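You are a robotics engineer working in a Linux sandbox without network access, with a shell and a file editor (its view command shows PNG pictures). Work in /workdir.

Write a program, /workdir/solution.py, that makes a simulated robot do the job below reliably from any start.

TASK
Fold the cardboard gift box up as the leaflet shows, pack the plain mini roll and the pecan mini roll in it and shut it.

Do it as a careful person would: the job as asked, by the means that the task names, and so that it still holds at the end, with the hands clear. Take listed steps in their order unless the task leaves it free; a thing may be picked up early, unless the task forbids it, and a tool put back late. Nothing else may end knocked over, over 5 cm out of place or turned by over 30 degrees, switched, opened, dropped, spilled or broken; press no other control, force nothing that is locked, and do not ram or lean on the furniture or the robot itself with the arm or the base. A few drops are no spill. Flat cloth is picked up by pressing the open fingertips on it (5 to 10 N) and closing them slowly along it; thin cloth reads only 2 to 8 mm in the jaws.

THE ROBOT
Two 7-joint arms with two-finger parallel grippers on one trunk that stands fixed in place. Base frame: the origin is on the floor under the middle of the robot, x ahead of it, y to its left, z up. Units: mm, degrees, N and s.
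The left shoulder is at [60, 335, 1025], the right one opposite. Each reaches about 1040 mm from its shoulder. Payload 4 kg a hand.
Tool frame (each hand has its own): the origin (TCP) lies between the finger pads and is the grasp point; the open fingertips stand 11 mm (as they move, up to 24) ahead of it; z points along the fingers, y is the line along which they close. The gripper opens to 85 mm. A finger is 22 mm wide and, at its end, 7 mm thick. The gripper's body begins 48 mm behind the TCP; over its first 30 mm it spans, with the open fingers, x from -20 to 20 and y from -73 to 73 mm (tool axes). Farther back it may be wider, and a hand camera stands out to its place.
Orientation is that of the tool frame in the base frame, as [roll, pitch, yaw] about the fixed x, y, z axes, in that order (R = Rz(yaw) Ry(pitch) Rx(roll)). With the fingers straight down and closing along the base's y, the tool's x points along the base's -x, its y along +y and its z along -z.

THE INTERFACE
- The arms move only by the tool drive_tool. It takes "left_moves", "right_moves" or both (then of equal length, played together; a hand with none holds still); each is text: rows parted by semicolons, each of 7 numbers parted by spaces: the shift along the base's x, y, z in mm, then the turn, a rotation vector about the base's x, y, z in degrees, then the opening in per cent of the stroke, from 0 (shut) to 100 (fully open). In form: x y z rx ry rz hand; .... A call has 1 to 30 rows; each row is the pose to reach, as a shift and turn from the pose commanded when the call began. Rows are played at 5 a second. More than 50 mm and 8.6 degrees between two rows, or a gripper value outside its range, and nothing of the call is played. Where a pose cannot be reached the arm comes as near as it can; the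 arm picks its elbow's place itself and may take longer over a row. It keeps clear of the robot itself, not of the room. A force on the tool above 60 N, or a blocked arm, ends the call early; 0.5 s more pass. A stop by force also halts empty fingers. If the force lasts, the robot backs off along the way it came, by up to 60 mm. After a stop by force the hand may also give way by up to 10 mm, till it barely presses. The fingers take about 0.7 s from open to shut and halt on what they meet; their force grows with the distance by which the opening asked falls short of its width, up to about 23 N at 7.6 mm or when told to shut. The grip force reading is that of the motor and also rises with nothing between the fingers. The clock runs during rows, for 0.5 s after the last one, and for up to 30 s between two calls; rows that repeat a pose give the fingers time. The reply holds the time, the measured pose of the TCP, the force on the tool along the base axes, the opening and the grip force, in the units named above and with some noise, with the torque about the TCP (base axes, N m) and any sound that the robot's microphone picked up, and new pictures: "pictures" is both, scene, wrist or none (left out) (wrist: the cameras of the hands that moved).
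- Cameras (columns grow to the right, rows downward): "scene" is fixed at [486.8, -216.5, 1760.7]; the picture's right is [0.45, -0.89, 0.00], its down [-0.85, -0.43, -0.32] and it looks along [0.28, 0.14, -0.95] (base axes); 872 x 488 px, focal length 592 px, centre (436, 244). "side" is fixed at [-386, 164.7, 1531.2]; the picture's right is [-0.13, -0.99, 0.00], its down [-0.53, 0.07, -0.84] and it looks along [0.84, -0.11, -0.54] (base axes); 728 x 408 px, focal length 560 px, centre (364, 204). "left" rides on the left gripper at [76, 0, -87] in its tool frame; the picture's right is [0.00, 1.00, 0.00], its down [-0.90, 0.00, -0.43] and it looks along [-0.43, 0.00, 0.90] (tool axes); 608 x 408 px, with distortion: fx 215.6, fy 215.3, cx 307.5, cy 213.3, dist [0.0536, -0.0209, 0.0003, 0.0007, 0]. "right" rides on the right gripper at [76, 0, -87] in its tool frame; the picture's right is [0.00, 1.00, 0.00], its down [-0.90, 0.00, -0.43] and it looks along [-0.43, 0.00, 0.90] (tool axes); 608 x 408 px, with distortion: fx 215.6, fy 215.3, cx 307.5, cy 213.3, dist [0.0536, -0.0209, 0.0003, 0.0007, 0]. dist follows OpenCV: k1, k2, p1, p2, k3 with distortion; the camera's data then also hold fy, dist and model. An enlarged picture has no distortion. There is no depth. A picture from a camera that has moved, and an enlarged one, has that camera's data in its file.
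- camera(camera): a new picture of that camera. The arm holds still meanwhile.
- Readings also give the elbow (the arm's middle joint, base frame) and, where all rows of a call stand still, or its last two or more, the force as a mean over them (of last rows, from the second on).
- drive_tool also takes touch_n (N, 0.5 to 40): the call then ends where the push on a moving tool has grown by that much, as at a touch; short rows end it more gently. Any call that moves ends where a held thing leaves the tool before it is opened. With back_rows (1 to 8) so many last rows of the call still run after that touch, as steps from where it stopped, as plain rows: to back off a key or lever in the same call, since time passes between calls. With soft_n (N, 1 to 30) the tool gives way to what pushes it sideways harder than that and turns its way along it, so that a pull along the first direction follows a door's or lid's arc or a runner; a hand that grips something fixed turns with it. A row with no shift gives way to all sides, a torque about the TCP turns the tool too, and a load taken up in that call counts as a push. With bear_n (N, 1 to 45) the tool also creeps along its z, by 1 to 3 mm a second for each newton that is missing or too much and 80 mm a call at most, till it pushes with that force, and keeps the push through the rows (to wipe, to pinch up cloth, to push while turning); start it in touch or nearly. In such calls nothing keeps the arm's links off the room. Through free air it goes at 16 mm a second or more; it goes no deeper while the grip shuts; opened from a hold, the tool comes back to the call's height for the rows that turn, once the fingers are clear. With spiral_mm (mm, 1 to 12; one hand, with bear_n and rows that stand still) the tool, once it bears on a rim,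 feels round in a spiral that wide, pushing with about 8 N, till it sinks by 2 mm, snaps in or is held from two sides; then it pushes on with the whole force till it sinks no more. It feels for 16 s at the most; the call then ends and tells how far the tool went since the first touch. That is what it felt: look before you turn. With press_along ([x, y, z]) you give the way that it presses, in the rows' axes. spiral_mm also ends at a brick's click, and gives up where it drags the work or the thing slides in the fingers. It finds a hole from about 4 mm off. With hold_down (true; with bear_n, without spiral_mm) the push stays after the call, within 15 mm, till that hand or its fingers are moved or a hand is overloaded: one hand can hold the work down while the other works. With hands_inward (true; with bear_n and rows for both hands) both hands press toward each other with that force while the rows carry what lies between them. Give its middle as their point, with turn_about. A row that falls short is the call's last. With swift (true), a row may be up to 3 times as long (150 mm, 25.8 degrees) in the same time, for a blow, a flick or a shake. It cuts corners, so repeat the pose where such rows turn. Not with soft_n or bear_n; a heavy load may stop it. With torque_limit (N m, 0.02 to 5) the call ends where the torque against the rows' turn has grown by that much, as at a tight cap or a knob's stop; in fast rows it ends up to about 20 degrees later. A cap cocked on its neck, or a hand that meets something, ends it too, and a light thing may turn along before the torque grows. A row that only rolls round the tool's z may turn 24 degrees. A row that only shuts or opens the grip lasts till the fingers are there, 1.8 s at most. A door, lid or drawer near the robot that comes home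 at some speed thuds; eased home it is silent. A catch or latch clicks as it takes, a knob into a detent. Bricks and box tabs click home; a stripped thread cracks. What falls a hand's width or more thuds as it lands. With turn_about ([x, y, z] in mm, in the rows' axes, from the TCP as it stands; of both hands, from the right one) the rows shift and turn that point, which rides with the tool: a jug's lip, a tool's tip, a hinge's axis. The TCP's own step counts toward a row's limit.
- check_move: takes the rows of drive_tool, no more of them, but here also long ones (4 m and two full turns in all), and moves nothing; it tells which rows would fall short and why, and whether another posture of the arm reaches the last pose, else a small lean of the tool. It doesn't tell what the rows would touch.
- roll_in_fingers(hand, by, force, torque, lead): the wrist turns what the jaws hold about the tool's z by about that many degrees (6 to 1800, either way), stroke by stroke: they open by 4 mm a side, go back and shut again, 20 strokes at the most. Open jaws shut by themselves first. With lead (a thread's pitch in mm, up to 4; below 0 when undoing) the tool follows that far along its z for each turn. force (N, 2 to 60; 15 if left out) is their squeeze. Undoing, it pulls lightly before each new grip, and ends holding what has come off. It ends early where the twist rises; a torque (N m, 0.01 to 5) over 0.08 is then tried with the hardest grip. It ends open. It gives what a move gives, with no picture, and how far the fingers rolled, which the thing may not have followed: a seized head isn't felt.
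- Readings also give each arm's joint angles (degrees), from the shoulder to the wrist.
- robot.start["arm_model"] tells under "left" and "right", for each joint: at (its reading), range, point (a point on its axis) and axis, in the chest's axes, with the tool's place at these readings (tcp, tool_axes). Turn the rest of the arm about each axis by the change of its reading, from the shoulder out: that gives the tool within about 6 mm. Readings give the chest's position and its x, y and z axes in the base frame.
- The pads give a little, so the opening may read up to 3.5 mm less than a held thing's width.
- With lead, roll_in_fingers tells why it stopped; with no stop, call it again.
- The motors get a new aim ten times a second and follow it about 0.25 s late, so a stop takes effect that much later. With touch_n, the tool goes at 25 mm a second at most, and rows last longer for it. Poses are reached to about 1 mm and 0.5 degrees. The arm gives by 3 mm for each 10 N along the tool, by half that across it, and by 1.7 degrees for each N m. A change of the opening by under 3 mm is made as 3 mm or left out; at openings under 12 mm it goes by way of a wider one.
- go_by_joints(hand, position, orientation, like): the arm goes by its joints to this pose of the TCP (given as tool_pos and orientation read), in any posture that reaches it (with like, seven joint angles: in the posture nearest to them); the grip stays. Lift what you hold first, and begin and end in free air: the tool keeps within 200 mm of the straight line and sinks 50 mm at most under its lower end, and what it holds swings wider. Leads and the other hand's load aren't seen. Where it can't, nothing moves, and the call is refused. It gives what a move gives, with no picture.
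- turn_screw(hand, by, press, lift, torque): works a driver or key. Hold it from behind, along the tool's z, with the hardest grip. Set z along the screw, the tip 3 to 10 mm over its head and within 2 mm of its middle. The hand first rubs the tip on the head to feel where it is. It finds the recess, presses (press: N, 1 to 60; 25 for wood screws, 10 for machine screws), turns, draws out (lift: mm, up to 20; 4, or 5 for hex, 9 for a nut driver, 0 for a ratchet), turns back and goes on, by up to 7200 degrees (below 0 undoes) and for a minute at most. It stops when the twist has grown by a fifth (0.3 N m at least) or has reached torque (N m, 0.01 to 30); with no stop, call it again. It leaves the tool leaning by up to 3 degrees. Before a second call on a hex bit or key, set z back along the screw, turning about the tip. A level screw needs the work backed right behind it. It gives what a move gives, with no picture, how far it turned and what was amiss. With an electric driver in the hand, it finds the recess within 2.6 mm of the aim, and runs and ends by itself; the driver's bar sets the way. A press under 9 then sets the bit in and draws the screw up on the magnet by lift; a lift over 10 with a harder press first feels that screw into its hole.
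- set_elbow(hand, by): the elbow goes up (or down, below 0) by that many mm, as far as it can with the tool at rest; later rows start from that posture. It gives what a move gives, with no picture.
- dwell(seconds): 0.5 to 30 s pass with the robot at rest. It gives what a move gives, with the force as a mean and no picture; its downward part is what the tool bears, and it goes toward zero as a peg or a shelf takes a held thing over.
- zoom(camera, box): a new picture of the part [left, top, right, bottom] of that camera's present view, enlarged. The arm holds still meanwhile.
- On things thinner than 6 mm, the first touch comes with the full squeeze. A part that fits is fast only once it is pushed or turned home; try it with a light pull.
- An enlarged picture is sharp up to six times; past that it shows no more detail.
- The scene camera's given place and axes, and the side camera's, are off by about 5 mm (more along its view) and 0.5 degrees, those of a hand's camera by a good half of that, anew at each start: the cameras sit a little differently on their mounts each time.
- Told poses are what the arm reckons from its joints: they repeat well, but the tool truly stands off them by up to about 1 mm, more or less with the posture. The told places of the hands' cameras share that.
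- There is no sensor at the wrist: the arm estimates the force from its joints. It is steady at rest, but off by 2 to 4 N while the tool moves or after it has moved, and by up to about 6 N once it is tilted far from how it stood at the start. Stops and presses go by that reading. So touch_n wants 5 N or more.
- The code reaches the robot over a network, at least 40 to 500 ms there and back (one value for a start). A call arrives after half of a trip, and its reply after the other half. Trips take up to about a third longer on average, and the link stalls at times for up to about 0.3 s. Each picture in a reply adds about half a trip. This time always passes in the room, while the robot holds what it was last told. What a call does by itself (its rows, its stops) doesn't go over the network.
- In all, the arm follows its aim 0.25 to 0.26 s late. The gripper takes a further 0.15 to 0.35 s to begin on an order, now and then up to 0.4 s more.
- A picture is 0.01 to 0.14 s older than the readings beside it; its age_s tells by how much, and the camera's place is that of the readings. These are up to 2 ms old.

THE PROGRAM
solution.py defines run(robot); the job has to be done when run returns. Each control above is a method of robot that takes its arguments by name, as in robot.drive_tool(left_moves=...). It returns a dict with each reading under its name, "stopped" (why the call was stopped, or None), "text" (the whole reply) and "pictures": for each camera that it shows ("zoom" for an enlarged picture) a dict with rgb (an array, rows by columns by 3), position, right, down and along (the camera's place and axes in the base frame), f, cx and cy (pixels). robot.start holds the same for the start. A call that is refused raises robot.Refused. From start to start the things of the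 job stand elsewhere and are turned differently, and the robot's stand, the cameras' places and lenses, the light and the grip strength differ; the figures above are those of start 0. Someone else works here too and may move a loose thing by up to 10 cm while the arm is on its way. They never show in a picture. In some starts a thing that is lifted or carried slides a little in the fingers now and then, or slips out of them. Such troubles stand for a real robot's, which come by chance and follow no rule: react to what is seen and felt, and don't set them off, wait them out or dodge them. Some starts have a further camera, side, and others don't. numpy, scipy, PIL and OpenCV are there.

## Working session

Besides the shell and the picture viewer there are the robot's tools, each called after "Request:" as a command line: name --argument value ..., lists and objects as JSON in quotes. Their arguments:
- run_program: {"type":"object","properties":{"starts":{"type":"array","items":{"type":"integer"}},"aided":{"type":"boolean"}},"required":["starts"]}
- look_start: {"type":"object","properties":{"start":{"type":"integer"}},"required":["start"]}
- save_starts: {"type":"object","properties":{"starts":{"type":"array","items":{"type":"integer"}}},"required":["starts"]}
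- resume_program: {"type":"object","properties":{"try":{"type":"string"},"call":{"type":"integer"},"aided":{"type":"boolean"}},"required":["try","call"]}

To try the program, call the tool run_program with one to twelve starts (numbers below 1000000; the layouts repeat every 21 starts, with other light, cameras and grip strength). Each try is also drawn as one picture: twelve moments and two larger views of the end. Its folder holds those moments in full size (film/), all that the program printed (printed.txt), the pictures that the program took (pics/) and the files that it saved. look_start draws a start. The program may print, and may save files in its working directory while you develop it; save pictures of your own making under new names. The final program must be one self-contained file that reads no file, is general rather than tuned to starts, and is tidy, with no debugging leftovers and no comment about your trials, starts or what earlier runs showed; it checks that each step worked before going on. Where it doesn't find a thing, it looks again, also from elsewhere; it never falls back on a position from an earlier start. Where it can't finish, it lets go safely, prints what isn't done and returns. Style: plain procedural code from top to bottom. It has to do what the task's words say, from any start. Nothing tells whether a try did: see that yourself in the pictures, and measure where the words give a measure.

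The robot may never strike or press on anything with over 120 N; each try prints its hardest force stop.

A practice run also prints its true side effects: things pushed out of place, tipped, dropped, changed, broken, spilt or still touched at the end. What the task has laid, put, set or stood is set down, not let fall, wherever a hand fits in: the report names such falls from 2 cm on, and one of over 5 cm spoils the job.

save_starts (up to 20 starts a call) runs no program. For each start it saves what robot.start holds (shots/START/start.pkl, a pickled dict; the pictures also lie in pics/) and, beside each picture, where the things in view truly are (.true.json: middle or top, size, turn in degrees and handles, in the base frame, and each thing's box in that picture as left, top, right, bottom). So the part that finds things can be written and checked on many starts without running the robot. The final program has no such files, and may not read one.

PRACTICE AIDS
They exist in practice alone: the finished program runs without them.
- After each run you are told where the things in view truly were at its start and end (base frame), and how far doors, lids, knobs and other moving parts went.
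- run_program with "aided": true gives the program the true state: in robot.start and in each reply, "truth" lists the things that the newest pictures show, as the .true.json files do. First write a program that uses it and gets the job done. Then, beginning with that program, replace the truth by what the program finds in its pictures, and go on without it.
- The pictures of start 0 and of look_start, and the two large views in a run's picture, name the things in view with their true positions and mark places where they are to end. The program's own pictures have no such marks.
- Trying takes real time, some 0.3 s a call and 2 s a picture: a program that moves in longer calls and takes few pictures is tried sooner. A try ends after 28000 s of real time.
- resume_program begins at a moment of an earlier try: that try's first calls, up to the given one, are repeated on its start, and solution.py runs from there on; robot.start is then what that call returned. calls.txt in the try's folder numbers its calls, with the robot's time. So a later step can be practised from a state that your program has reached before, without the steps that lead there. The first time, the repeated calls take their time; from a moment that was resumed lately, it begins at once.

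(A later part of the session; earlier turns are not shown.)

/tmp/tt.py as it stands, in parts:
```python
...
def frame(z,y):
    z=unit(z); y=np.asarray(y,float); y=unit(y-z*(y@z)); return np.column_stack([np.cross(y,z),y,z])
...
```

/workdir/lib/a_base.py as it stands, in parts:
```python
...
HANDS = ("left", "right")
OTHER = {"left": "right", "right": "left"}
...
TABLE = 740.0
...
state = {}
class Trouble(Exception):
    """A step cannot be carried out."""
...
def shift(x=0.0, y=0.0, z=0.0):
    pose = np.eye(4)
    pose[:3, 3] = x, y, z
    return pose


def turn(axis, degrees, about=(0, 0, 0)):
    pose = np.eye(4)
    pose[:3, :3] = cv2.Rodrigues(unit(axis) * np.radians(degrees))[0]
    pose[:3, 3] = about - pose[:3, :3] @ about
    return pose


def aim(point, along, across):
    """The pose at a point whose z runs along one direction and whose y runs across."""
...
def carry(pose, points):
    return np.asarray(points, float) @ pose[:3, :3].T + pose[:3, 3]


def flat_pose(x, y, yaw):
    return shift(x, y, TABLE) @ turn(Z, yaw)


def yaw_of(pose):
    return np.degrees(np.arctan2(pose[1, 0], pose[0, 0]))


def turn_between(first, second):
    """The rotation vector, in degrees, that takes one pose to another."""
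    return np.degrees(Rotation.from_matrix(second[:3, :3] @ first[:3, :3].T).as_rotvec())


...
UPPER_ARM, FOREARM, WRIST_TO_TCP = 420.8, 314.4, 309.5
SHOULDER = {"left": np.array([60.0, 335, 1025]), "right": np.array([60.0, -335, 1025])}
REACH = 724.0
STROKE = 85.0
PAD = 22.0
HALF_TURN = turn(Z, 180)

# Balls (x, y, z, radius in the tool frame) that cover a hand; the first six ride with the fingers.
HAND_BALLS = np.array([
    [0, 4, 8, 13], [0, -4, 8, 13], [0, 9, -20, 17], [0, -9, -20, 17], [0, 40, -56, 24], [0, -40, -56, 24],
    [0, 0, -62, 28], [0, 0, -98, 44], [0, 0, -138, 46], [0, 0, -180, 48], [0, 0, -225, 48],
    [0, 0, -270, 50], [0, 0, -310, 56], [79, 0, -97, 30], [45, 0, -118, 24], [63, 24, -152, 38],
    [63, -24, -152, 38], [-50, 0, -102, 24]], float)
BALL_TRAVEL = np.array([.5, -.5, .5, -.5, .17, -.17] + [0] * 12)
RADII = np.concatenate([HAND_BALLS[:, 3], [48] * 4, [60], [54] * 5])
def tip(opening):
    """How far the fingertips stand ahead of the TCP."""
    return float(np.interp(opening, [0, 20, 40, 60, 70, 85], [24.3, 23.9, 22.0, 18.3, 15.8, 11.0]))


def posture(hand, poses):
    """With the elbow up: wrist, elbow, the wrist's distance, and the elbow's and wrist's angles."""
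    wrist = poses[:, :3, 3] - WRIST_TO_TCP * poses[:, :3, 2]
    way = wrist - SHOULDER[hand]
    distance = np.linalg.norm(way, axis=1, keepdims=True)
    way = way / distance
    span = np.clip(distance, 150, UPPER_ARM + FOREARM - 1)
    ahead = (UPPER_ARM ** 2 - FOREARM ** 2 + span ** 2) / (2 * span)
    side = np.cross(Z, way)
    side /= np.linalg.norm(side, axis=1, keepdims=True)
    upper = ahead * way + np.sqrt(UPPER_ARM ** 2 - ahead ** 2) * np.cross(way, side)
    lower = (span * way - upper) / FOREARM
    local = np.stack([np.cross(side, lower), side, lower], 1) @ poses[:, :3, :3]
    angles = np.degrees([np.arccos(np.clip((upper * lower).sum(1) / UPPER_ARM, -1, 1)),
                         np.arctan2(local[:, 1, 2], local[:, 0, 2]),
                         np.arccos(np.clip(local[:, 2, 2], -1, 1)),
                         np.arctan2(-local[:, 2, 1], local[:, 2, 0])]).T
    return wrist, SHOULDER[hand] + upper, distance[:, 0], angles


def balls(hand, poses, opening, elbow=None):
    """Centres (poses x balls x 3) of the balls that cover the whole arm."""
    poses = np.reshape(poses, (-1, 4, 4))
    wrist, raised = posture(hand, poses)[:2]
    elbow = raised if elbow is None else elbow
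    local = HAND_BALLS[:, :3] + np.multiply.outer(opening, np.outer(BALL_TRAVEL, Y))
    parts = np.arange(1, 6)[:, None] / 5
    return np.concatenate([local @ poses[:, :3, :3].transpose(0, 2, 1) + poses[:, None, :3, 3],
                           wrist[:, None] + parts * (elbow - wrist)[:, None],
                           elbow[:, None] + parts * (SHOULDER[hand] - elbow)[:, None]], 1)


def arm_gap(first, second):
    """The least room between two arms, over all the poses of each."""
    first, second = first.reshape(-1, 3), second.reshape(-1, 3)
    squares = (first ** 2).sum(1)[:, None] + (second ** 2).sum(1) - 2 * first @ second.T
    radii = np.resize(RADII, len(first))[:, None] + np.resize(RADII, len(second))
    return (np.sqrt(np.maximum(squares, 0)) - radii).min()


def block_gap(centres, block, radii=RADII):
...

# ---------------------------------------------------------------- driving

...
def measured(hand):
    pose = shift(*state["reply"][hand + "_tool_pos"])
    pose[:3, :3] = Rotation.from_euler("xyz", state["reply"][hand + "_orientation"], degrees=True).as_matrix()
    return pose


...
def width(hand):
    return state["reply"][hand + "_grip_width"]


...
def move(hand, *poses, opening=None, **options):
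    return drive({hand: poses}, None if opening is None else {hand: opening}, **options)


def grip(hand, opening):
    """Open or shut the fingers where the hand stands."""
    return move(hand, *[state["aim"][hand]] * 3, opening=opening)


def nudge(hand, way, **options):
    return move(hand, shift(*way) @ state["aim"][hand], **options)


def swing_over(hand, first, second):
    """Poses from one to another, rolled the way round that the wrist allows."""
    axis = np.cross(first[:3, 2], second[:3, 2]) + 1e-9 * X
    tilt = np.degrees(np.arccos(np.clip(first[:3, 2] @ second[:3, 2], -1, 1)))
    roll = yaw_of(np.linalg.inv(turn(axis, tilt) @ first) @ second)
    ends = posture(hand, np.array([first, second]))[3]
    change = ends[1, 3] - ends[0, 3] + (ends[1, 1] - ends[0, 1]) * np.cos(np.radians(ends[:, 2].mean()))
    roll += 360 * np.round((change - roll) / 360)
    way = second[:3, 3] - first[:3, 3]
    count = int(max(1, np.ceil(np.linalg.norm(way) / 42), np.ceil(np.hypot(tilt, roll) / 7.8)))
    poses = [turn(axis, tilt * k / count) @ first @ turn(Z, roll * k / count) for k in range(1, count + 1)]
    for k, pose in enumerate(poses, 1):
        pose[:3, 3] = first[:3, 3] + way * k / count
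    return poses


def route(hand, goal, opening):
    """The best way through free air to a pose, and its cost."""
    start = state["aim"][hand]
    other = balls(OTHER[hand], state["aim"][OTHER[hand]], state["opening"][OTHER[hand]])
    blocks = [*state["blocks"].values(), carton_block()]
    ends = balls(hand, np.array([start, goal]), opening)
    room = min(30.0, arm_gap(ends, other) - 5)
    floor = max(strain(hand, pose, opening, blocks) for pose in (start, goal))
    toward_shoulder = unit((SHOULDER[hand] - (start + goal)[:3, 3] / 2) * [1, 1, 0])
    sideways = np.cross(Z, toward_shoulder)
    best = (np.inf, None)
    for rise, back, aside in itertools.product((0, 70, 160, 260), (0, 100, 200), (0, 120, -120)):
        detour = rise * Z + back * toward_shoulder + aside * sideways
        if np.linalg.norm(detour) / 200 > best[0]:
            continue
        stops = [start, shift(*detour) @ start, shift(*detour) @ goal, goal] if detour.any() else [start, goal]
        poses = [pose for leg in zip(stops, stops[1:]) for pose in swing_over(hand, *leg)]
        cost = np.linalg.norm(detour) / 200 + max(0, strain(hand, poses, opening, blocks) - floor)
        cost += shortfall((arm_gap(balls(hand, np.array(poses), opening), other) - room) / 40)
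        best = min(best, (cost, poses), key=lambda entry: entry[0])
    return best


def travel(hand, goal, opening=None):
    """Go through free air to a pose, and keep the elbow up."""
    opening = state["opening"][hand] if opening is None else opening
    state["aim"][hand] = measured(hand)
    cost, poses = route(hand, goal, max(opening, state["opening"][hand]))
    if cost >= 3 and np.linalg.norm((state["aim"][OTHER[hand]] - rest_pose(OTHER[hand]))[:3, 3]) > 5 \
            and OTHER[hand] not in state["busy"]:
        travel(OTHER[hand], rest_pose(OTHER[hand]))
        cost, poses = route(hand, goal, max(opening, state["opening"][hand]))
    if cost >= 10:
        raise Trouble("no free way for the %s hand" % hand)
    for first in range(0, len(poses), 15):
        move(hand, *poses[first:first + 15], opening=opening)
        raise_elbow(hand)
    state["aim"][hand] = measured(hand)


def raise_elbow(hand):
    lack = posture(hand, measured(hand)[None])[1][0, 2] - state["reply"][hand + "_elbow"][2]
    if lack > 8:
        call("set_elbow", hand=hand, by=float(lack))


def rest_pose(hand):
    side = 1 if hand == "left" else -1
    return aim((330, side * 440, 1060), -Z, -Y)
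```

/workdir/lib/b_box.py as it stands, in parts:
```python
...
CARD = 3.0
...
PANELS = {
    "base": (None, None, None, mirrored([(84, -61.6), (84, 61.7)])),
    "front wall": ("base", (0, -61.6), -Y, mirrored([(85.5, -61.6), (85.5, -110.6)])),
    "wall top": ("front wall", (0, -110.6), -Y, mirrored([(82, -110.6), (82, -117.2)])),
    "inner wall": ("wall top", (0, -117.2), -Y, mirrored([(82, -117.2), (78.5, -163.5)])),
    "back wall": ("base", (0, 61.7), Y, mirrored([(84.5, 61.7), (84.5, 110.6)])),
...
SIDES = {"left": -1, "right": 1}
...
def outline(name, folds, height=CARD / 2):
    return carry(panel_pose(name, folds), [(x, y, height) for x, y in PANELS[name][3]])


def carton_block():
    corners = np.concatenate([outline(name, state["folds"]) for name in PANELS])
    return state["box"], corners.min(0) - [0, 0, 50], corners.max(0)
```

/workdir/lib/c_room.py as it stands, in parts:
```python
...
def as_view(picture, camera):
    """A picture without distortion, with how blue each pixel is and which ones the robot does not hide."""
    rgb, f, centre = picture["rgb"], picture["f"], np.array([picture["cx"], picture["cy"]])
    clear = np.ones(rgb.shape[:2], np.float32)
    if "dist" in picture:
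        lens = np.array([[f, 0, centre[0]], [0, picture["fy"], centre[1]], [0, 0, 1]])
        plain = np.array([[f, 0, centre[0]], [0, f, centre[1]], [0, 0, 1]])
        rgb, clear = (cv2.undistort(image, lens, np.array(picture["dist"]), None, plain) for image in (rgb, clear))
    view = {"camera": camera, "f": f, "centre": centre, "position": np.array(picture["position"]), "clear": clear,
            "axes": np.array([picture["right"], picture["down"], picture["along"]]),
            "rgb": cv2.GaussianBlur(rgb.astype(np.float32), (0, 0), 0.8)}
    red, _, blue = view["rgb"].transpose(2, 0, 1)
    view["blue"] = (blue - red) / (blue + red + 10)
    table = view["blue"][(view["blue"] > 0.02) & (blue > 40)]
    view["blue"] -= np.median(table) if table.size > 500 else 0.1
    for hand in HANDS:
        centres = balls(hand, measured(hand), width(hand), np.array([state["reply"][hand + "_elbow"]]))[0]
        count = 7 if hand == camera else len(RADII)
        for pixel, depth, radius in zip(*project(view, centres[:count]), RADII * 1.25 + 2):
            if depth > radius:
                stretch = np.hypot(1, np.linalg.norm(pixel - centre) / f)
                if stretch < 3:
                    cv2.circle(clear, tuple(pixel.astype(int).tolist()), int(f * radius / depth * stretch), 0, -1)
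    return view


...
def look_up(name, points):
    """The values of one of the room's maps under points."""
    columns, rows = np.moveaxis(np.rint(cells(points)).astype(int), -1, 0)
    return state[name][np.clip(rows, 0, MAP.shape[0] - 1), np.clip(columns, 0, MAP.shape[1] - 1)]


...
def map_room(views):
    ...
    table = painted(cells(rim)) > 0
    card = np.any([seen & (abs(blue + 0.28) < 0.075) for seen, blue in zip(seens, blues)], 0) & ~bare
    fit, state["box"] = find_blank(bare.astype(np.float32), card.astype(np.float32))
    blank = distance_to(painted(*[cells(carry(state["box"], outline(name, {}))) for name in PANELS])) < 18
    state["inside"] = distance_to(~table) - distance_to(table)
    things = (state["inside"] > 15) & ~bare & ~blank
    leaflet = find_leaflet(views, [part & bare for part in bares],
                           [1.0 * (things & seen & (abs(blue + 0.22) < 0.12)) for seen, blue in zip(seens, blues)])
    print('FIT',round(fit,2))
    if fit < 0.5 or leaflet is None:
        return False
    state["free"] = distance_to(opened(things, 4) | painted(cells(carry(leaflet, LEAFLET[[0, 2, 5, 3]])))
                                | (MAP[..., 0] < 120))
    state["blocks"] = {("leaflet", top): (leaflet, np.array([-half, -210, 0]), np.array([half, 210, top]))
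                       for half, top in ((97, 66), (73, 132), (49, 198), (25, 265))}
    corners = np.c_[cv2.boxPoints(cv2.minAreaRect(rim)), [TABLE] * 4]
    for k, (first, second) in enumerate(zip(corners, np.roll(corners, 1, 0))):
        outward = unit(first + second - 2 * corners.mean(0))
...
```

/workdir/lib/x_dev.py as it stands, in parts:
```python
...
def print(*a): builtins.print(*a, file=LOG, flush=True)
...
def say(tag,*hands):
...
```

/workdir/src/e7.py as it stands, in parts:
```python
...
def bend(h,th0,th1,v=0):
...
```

```bash
cd /workdir && python - <<'EOF'
s=open('lib/a_base.py').read()
a=s.index("def posture(hand, poses):"); b=s.index("# ---------------------------------------------------------------- driving")
s=s[:a]+'''def posture(hand, poses):
    """With the elbow up: wrist, elbow, the wrist's distance, and the elbow's and wrist's angles."""
    wrist = poses[..., :3, 3] - WRIST_TO_TCP * poses[..., :3, 2]
    way = wrist - SHOULDER[hand]
    distance = np.linalg.norm(way, axis=-1, keepdims=True)
    way = way / distance
    span = np.clip(distance, 150, UPPER_ARM + FOREARM - 1)
    ahead = (UPPER_ARM ** 2 - FOREARM ** 2 + span ** 2) / (2 * span)
    side = np.cross(Z, way)
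    side /= np.linalg.norm(side, axis=-1, keepdims=True)
    upper = ahead * way + np.sqrt(UPPER_ARM ** 2 - ahead ** 2) * np.cross(way, side)
    lower = (span * way - upper) / FOREARM
    local = np.stack([np.cross(side, lower), side, lower], -2) @ poses[..., :3, :3]
    angles = np.degrees([np.arccos(np.clip((upper * lower).sum(-1) / UPPER_ARM, -1, 1)),
                         np.arctan2(local[..., 1, 2], local[..., 0, 2]),
                         np.arccos(np.clip(local[..., 2, 2], -1, 1)),
                         np.arctan2(-local[..., 2, 1], local[..., 2, 0])])
    return wrist, SHOULDER[hand] + upper, distance[..., 0], angles


def balls(hand, poses, opening=0.0, elbow=None):
    """For each pose, the centres of the balls that cover the whole arm."""
    wrist, raised = posture(hand, poses)[:2]
    wrist, elbow = wrist[..., None, :], (raised if elbow is None else elbow)[..., None, :]
    parts = np.arange(1, 6)[:, None] / 5
    return np.concatenate([carry(poses, HAND_BALLS[:, :3] + np.multiply.outer(opening, np.outer(BALL_TRAVEL, Y))),
                           wrist + parts * (elbow - wrist), elbow + parts * (SHOULDER[hand] - elbow)], -2)


def arm_gap(first, second):
    """The least room between each of the first balls' runs (last axes: pose, ball) and all the second."""
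    radii = np.resize(RADII[:second.shape[-2]], second.size // 3)
    second = second.reshape(-1, 3)
    squares = (first ** 2).sum(-1)[..., None] + (second ** 2).sum(1) - 2 * first @ second.T
    return ((np.sqrt(np.maximum(squares, 0)) - radii).min(-1) - RADII[:first.shape[-2]]).min((-1, -2))


def block_gap(centres, block):
    """The least room between each run of balls and a block, given as its pose and its two corners."""
    pose, low, high = block
    local = (centres - pose[:3, 3]) @ pose[:3, :3]
    outside = np.maximum(np.maximum(low - local, local - high), 0)
    return (np.linalg.norm(outside, axis=-1) - RADII).min((-1, -2))


def shortfall(spare):
    """The cost of a margin: nothing from 1 up, 10 and more once it is used up."""
    return np.where(spare >= 0, 3 * np.maximum(1 - spare, 0) ** 2, IMPOSSIBLE - spare)


def joint_strain(hand, runs):
    """How near to its limits an arm comes in each run of poses."""
    distance, (elbow, twist, bend, roll) = posture(hand, runs)[2:]
    twist, roll = (abs(np.unwrap(angle, period=360)).max(-1) for angle in (twist, roll))
    return sum(map(shortfall, [(REACH - distance.max(-1)) / 25, (140 - elbow.max(-1)) / 15, (150 - twist) / 30,
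                               (116 - bend.max(-1)) / 12, (bend.min(-1) - 12) / 15, (174 - roll) / 20]))


def strain(hand, runs, opening=0.0, blocks=None):
    """How badly an arm manages each run of poses in the room: below 1 with ease, from 10 on not at all."""
    runs = np.asarray(runs)
    centres = balls(hand, runs, opening)
    gap = np.min([block_gap(centres, block) for block in blocks or state["blocks"].values()], 0)
    height = (centres[..., 4:, 2] - RADII[4:]).min((-1, -2)) - TABLE
    return joint_strain(hand, runs) + shortfall((gap - 10) / 30) + shortfall(height / 8)


'''+s[b:]
s=s.replace('''    return np.asarray(points, float) @ pose[:3, :3].T + pose[:3, 3]
''','''    """Points taken along by a pose, or by each of several."""
    origin = pose[..., :3, 3] if pose.ndim == 2 else pose[..., None, :3, 3]
    return np.asarray(points, float) @ np.swapaxes(pose[..., :3, :3], -1, -2) + origin
''')
s=s.replace('''    return shift(x, y, TABLE) @ turn(Z, yaw)
''','''    """The pose, or poses, of something that lies on the table."""
    x, y, yaw = np.broadcast_arrays(x, y, np.radians(yaw))
    pose = np.tile(shift(z=TABLE), (*x.shape, 1, 1))
    pose[..., 0, 0], pose[..., 0, 1], pose[..., 0, 3] = np.cos(yaw), -np.sin(yaw), x
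    pose[..., 1, 0], pose[..., 1, 1], pose[..., 1, 3] = np.sin(yaw), np.cos(yaw), y
    return pose
''')
s=s.replace("    return np.degrees(np.arctan2(pose[1, 0], pose[0, 0]))\n","    return np.degrees(np.arctan2(pose[..., 1, 0], pose[..., 0, 0]))\n\n\ndef wrapped(degrees):\n    return (degrees + 180) % 360 - 180\n")
s=s.replace("HALF_TURN = turn(Z, 180)\n","HALF_TURN = turn(Z, 180)\nIMPOSSIBLE = 10.0\n")
s=s.replace('''    ends = posture(hand, np.array([first, second]))[3]
    change = ends[1, 3] - ends[0, 3] + (ends[1, 1] - ends[0, 1]) * np.cos(np.radians(ends[:, 2].mean()))
''','''    _, twist, bend, spin = posture(hand, np.array([first, second]))[3]
    change = spin[1] - spin[0] + (twist[1] - twist[0]) * np.cos(np.radians(bend.mean()))
''')
s=s.replace("floor = max(strain(hand, pose, opening, blocks) for pose in (start, goal))","floor = strain(hand, [[start], [goal]], opening, blocks).max()")
s=s.replace("    room = min(30.0, arm_gap(ends, other) - 5)","    room = min(40.0, arm_gap(ends, other) - 5)")
a=s.index("def travel(hand, goal, opening=None):"); b=s.index("def raise_elbow")
s=s[:a]+'''def travel(hand, goal, opening=None):
    """Go through free air to a pose, and keep the elbow up."""
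    opening = state["opening"][hand] if opening is None else opening
    for _ in range(3):
        raise_elbow(hand)
        state["aim"][hand] = measured(hand)
        if abs(state["aim"][hand] - goal).max() < 1 and np.linalg.norm(turn_between(state["aim"][hand], goal)) < 1:
            return grip(hand, opening)
        cost, poses = route(hand, goal, max(opening, state["opening"][hand]))
        if cost >= 3 and OTHER[hand] not in state["busy"]:
            state["busy"].add(hand)
            park(OTHER[hand])
            state["busy"].discard(hand)
            cost, poses = route(hand, goal, max(opening, state["opening"][hand]))
        if cost >= IMPOSSIBLE:
            break
        try:
            for first in range(0, len(poses), 10):
                move(hand, *poses[first:first + 10], opening=opening)
                raise_elbow(hand)
        except Trouble:
            continue
        state["aim"][hand] = measured(hand)
        return
    raise Trouble("no free way for the %s hand" % hand)


'''+s[b:]
s=s.replace("posture(hand, measured(hand)[None])[1][0, 2]","posture(hand, measured(hand))[1][2]")
a=s.index("def rest_pose")
s=s[:a]+'''def park(hand):
    """Take a hand out of the way, in front of its shoulder."""
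    rest = aim(SHOULDER[hand] * [1, 1.17, 1] + (270, 0, 35), -Z, -Y)
    if np.linalg.norm((state["aim"][hand] - rest)[:3, 3]) > 5:
        travel(hand, rest)
'''
open('lib/a_base.py','w').write(s)
s=open('lib/c_room.py').read()
s=s.replace('''np.array([state["reply"][hand + "_elbow"]]))[0]''','''np.array(state["reply"][hand + "_elbow"]))''')
s=s.replace("    print('FIT',round(fit,2))\n","")
open('lib/c_room.py','w').write(s)
EOF
cat > lib/e_plan.py <<'EOF'


# ---------------------------------------------------------------- who does what, and where
# A stroke is a list of (pose in the box frame, opening); a way of doing a step is a list of strokes.

def rim_points(folds, spacing):
    """Points along the edges of all the panels."""
    points = []
    for name in PANELS:
        corners = outline(name, folds)
        points += [np.linspace(a, b, 1 + int(np.linalg.norm(b - a) / spacing), endpoint=False)
                   for a, b in zip(corners, np.roll(corners, 1, 0))]
    return np.concatenate(points)


def above(pose, height):
    """The same pose with its fingertips at least at a height over the table."""
    return shift(z=max(0, height - carry(pose, (0, 0, tip(0)))[2])) @ pose


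def hover(pose):
    return above(pose, carton_block()[2][2] + 35)


def holds(points, folds=None, leans=(30, 45)):
    """Poses (box frame) in which a shut fingertip presses on one of the points and clears the card."""
    card = cKDTree(rim_points({**state["folds"], **(folds or {})}, 6))
    found = []
    for point, azimuth, lean, roll in itertools.product(points, range(0, 360, 30), leans, (0, 180)):
        pose = (shift(*point) @ turn(Z, azimuth) @ turn(Y, lean) @ aim((-PAD / 2, 0, tip(0)), -Z, Y)
                @ turn(Z, roll))
        if (card.query(carry(pose, HAND_BALLS[2:, :3]))[0] - HAND_BALLS[2:, 3]).min() > 2:
            found.append([pose])
    return found


def both_rolls(ways):
    """Each way as it is, and with the hand rolled half round."""
    return [[[(pose @ roll, opening) for pose, opening in stroke] for stroke in way]
            for way in ways for roll in (np.eye(4), HALF_TURN)]


def sketch(way):
    """A few poses, with their openings, that stand for a whole way."""
    steps = [(hover(way[0][0][0]), way[0][0][1])]
    for stroke in way:
        steps += [stroke[k] for k in np.unique(np.linspace(0, len(stroke) - 1, 2 + len(stroke) // 6).astype(int))]
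    return [np.array(part) for part in zip(*steps)]


def footing(boxes, ground, folds):
    """What it costs for the carton to stand at each pose: off other things, with the ground points on the table."""
    free = look_up("free", carry(boxes, rim_points(folds, 30))).min(-1)
    inside = look_up("inside", carry(boxes, [(x, y, 0) for x, y in ground + PANELS["base"][3]])).min(-1)
    return shortfall((free - 2) / 25) + shortfall((inside + 5) / 20)


def placings():
    """The carton's pose and others that it could be given, with a first guess of what getting there costs."""
    (x, y), yaw = state["box"][:2, 3], yaw_of(state["box"])
    if handles():
        grid = np.mgrid[250:875:25, -550:575:25, 0:360:15]
    else:
        grid = np.mgrid[x - 210:x + 211:15, y - 210:y + 211:15, yaw:yaw + 0.5]
    places = np.vstack([(x, y, yaw), grid.reshape(3, -1).T])
    costs = 2 + np.hypot(places[:, 0] - x, places[:, 1] - y) / 300 + abs(wrapped(places[:, 2] - yaw)) / 150
    costs[0] = 0
    return flat_pose(*places.T), costs


def best_help(hand, box, runs, working):
    """The cost and the run of poses with which a hand best keeps clear of the working arm."""
    costs = strain(hand, box @ runs)
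    good = np.flatnonzero(costs < IMPOSSIBLE)
    if good.size:
        costs[good] += shortfall((arm_gap(balls(hand, box @ runs[good]), working) - 10) / 50)
    return costs.min(), runs[costs.argmin()]


def choose(ways, helps, ground):
    """The cheapest plan: where the carton stands and how it gets there, who works, which way, and who helps how."""
    boxes, costs = placings()
    costs += footing(boxes, ground, state["folds"])
    boxes, costs = boxes[costs < IMPOSSIBLE], costs[costs < IMPOSSIBLE]
    sketches = [sketch(way) for way in ways]
    options = []
    for hand, (k, (poses, _)) in itertools.product(HANDS, enumerate(sketches)):
        bounds = costs + joint_strain(hand, boxes[:, None] @ poses)
        options += [(bounds[n], n, hand, k) for n in np.flatnonzero(bounds < IMPOSSIBLE)]
    best, slides = {"cost": IMPOSSIBLE + 4}, {}
    for bound, n, hand, k in sorted(options)[:6000]:
        if bound >= best["cost"] - 0.3:
            break
        box, (poses, openings) = boxes[n], sketches[k]
        parts, runs = [costs[n], strain(hand, box @ poses, openings)], []
        for choices, beside in helps:
            if max(parts) < IMPOSSIBLE and sum(parts) < best["cost"]:
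                steps = (poses, openings) if beside is None else ways[k][beside][-1]
                cost, run = best_help(OTHER[hand], box, choices, balls(hand, box @ steps[0], steps[1]))
                parts.append(cost)
                runs.append(run)
        if max(parts) < IMPOSSIBLE and sum(parts) < best["cost"]:
            if n not in slides:
                slides[n] = (0, None) if np.allclose(box, state["box"]) else best_slide(box)
            if slides[n][0] < IMPOSSIBLE and sum(parts) + slides[n][0] < best["cost"]:
                best = {"cost": sum(parts) + slides[n][0], "slide": slides[n][1], "hand": hand, "way": ways[k],
                        "runs": runs, "box": box, "parts": parts}
    if "hand" not in best:
        raise Trouble("there is no place where the hands can do this")
    return best


# ---------------------------------------------------------------- moving the carton

def pinch_at(point, across):
    """Fingers down, with their tips at a point and closing along a direction."""
    return aim(point, -Z, across) @ shift(z=-tip(0))


def handles():
    """Poses (box frame) in which a hand can hold a side wall."""
    return [turn(X, lean, np.array([0, 0, 26.0])) @ pinch_at((84 * s, 0, 26), X) @ turn(Z, roll)
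            for side, s in SIDES.items() if state["folds"].get(side + " side", 0) > 75
            for lean in (0, 25, -25) for roll in (0, 180)]


def best_slide(goal):
    """The cost and the (hand, grasp, poses of the carton) of the best way to slide the carton to a pose."""
    start = np.array([*state["box"][:2, 3], yaw_of(state["box"])])
    spin = wrapped(yaw_of(goal) - start[2])
    grasps = np.array(handles() or [turn(Z, roll) @ aim((0, 20, CARD + tip(STROKE)), -Z, Y) for roll in range(0, 360, 60)])
    rim = rim_points(state["folds"], 20)
    least = min(10, look_up("free", carry(state["box"], rim)).min() - 1)
    spots = sorted(start[:2] + np.mgrid[-240:241:60, -240:241:60].reshape(2, -1).T,
                   key=lambda spot: np.linalg.norm(spot - start[:2]) + np.linalg.norm(spot - goal[:2, 3]))
    best = (IMPOSSIBLE, None)
    for spot, angle in itertools.product([None, *spots], (spin, spin - 360 * np.sign(spin))):
        end = np.array([*goal[:2, 3], start[2] + angle])
        stops = [start, end] if spot is None else [start, np.r_[spot, start[2]], np.r_[spot, end[2]], end]
        places = np.concatenate([np.linspace(a, b, 2 + int(np.linalg.norm((b - a) / (25, 25, 6))))[1:]
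                                 for a, b in zip(stops, stops[1:])])
        boxes = flat_pose(*np.vstack([start, places]).T)
        cost = len(places) / 100
        if cost > best[0] - 0.5 or look_up("inside", carry(boxes, [(0, 30, 0)])).min() < 25 \
                or look_up("free", carry(boxes, rim)).min() < least:
            continue
        for hand in HANDS:
            costs = cost + strain(hand, boxes[np.linspace(0, len(places), 8).astype(int)] @ grasps[:, None], 30)
            if costs.min() < best[0]:
                best = (costs.min(), (hand, grasps[costs.argmin()], boxes))
    return best


def slide(hand, grasp, boxes):
    """Slide the carton over the table, by a wall or, while it has none, under two fingertips."""
    walled = bool(handles())
    park(OTHER[hand])
    arrive(hand, grasp, 40 if walled else STROKE)
    work(hand, shift(z=6) @ grasp, grasp)
    if walled:
        pinch(hand, "the wall")
    move(hand, *boxes @ shift(z=1.5 if walled else -5) @ grasp, step=30 if walled else 12)
    state["box"] = boxes[-1]
    if walled:
        work(hand, grasp)
        grip(hand, 36)
    let_go()
    inspect()


# ---------------------------------------------------------------- working on the carton

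def work(hand, *poses, **options):
    """Move a hand through poses given in the box frame."""
    return move(hand, *[state["box"] @ pose for pose in poses], **options)


def play(hand, *strokes):
    for stroke in strokes:
        work(hand, *[pose for pose, _ in stroke], opening=[opening for _, opening in stroke])
        say('stroke', hand)


def pinch(hand, what):
    """Shut the fingers, and make sure that there is card between them."""
    grip(hand, 0)
    if width(hand) < 1.2:
        raise Trouble("the fingers missed " + what)


def arrive(hand, pose, opening):
    """Bring a hand over a pose in the box frame, and look again at where the carton is."""
    travel(hand, state["box"] @ hover(pose), opening)
    state["busy"].add(hand)
    if not glance(hand):
        raise Trouble("the carton is not where it was")
    work(hand, hover(pose))


def press_on(hand, pose, newtons):
    """Hold the carton down with a fingertip."""
    arrive(hand, pose, 0)
    work(hand, shift(z=6) @ pose)
    work(hand, shift(z=-newtons / 2) @ pose, step=5)
    state["holder"] = hand


def prepare(ways, presses=None, newtons=25, ground=(), then=None):
    """Plan a step, put the carton where it can be done, set the holding hand down and bring the working one up."""
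    helps = [(np.array([[hover(run[0]), *run] for run in runs]), beside)
             for runs, beside in [(presses, None), then or (None, None)] if runs is not None]
    for _ in range(5):
        plan = choose(both_rolls(ways), helps, list(ground))
        print('PLAN %.1f' % plan['cost'], np.array(plan['parts']), plan['hand'], plan['box'][:2, 3].round(), round(yaw_of(plan['box'])), 'slide' * (plan['slide'] is not None), *[r[1][:3, 2:].T.round(1).tolist() for r in plan['runs']])
        if plan["slide"] is None:
            break
        slide(*plan["slide"])
    else:
        raise Trouble("the carton does not go where it is needed")
    hand, way = plan["hand"], plan["way"]
    park(hand if presses else OTHER[hand])
    if presses:
        press_on(OTHER[hand], plan["runs"][0][1], newtons)
    arrive(hand, *way[0][0])
    return (hand, way, plan["runs"][-1][1:]) if then else (hand, way)


def lift_clear(hand):
    """Raise a hand until its fingertips are over the carton's top."""
    lack = TABLE + carton_block()[2][2] + 25 - carry(state["aim"][hand], (0, 0, tip(0)))[2]
    if lack > 0 and hand in state["busy"]:
        nudge(hand, lack * Z)
    state["busy"].discard(hand)


def let_go():
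    """Take both hands off the carton, the holding one last."""
    for hand in sorted(HANDS, key=lambda hand: hand == state.get("holder")):
        lift_clear(hand)
EOF
sed -n '/^def raise_panel/,/^def pinch_at/p' lib/f_ops.py | head -3; grep -n "wall top\|WT" runs/048_start9/log.txt | head -20 | cut -c1-230
```

```text
def raise_panel(name, along, length, peak, points):
    """Lift a panel that lies on the table by its edge, and bend it past its place so that it stays up."""
    _, crease, out, _ = PANELS[name]
2:s0 #113 | r[ 40. -66.  99.] e[ 0.3 -0.3  0.3] F[-1.1 -1.5  0.3] w47.7 | box[ 2. -1.  1.] y0 t0 IW=53 RBE=87 LBE=87 WT=4 RFE=89 FW=88 RS=89 LS=89 LFE=89
3:s1 #114 | r[ 40. -48.  70.] e[0.2 0.7 1.3] F[-1.7  0.3  2.2] w49.3 | box[ 2. -1.  1.] y0 t0 WT=12 IW=90 FW=90
5:s2 #115 | r[ 40. -49.  47.] e[0. 0. 0.] F[-2.1  0.5  1.2] w27.2 | box[ 1. -0.  1.] y0 t0 IW=136 WT=8
6:s3 #116 | r[ 41. -56.  38.] e[1.  1.  2.1] F[-1.8  2.9  5.5] w14.7 | box[ 2. -1.  1.] y0 t0 IW=128 WT=41
7:s4 #117 | r[ 41. -59.  36.] e[ 0.7 -0.9  1.2] F[-1.7  0.6  5. ] w9.3 | box[ 2. -1.  1.] y0 t0 IW=121 WT=58 LS=90
10:loose #119 | r[ 40. -59.  36.] e[ 0.4 -0.7  1.3] F[-1.8  2.1  1.4] w14.1 | box[ 1. -4.  2.] y0 t0 IW=120 WT=52
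12:press #127 | l[-64. -58.  78.] e[ 0.8 -0.4 13. ] F[-6.9  2.5 20.6] w0.0 | r[ 41. -59.  36.] e[ 0.6 -1.1  1.2] F[0.7 0.3 1.2] w14.4 | box[ 1. -4.  2.] y0 t1 IW=115 WT=58
13:press #128 | l[-63. -58.  76.] e[ 1.   0.1 16.1] F[-10.2   4.1  25.3] w0.0 | r[ 41. -59.  36.] e[ 0.6 -1.2  1.2] F[-1.8 -0.2  1.2] w14.1 | box[ 2. -3.  2.] y0 t0 IW=102 FW=89 WT=72
15:press #130 | l[-63. -58.  75.] e[ 1.7  0.4 20.3] F[-10.5   6.3  29.2] w0.0 | r[ 42. -60.  35.] e[ 1.6 -2.1  0.9] F[ 0.8 -2.3  1.3] w9.6 | box[ 2. -2.  2.] y1 t1 IW=102 WT=78
17:loose #131 | l[-62. -60.  74.] e[ 2.6 -1.6 19.4] F[-7.1  1.6 28. ] w0.0 | r[ 42. -60.  36.] e[ 1.6 -2.5  1.2] F[-1.   1.   1.6] w12.8 | box[ 2. -3.  4.] y1 t3 IW=95 WT=86
```

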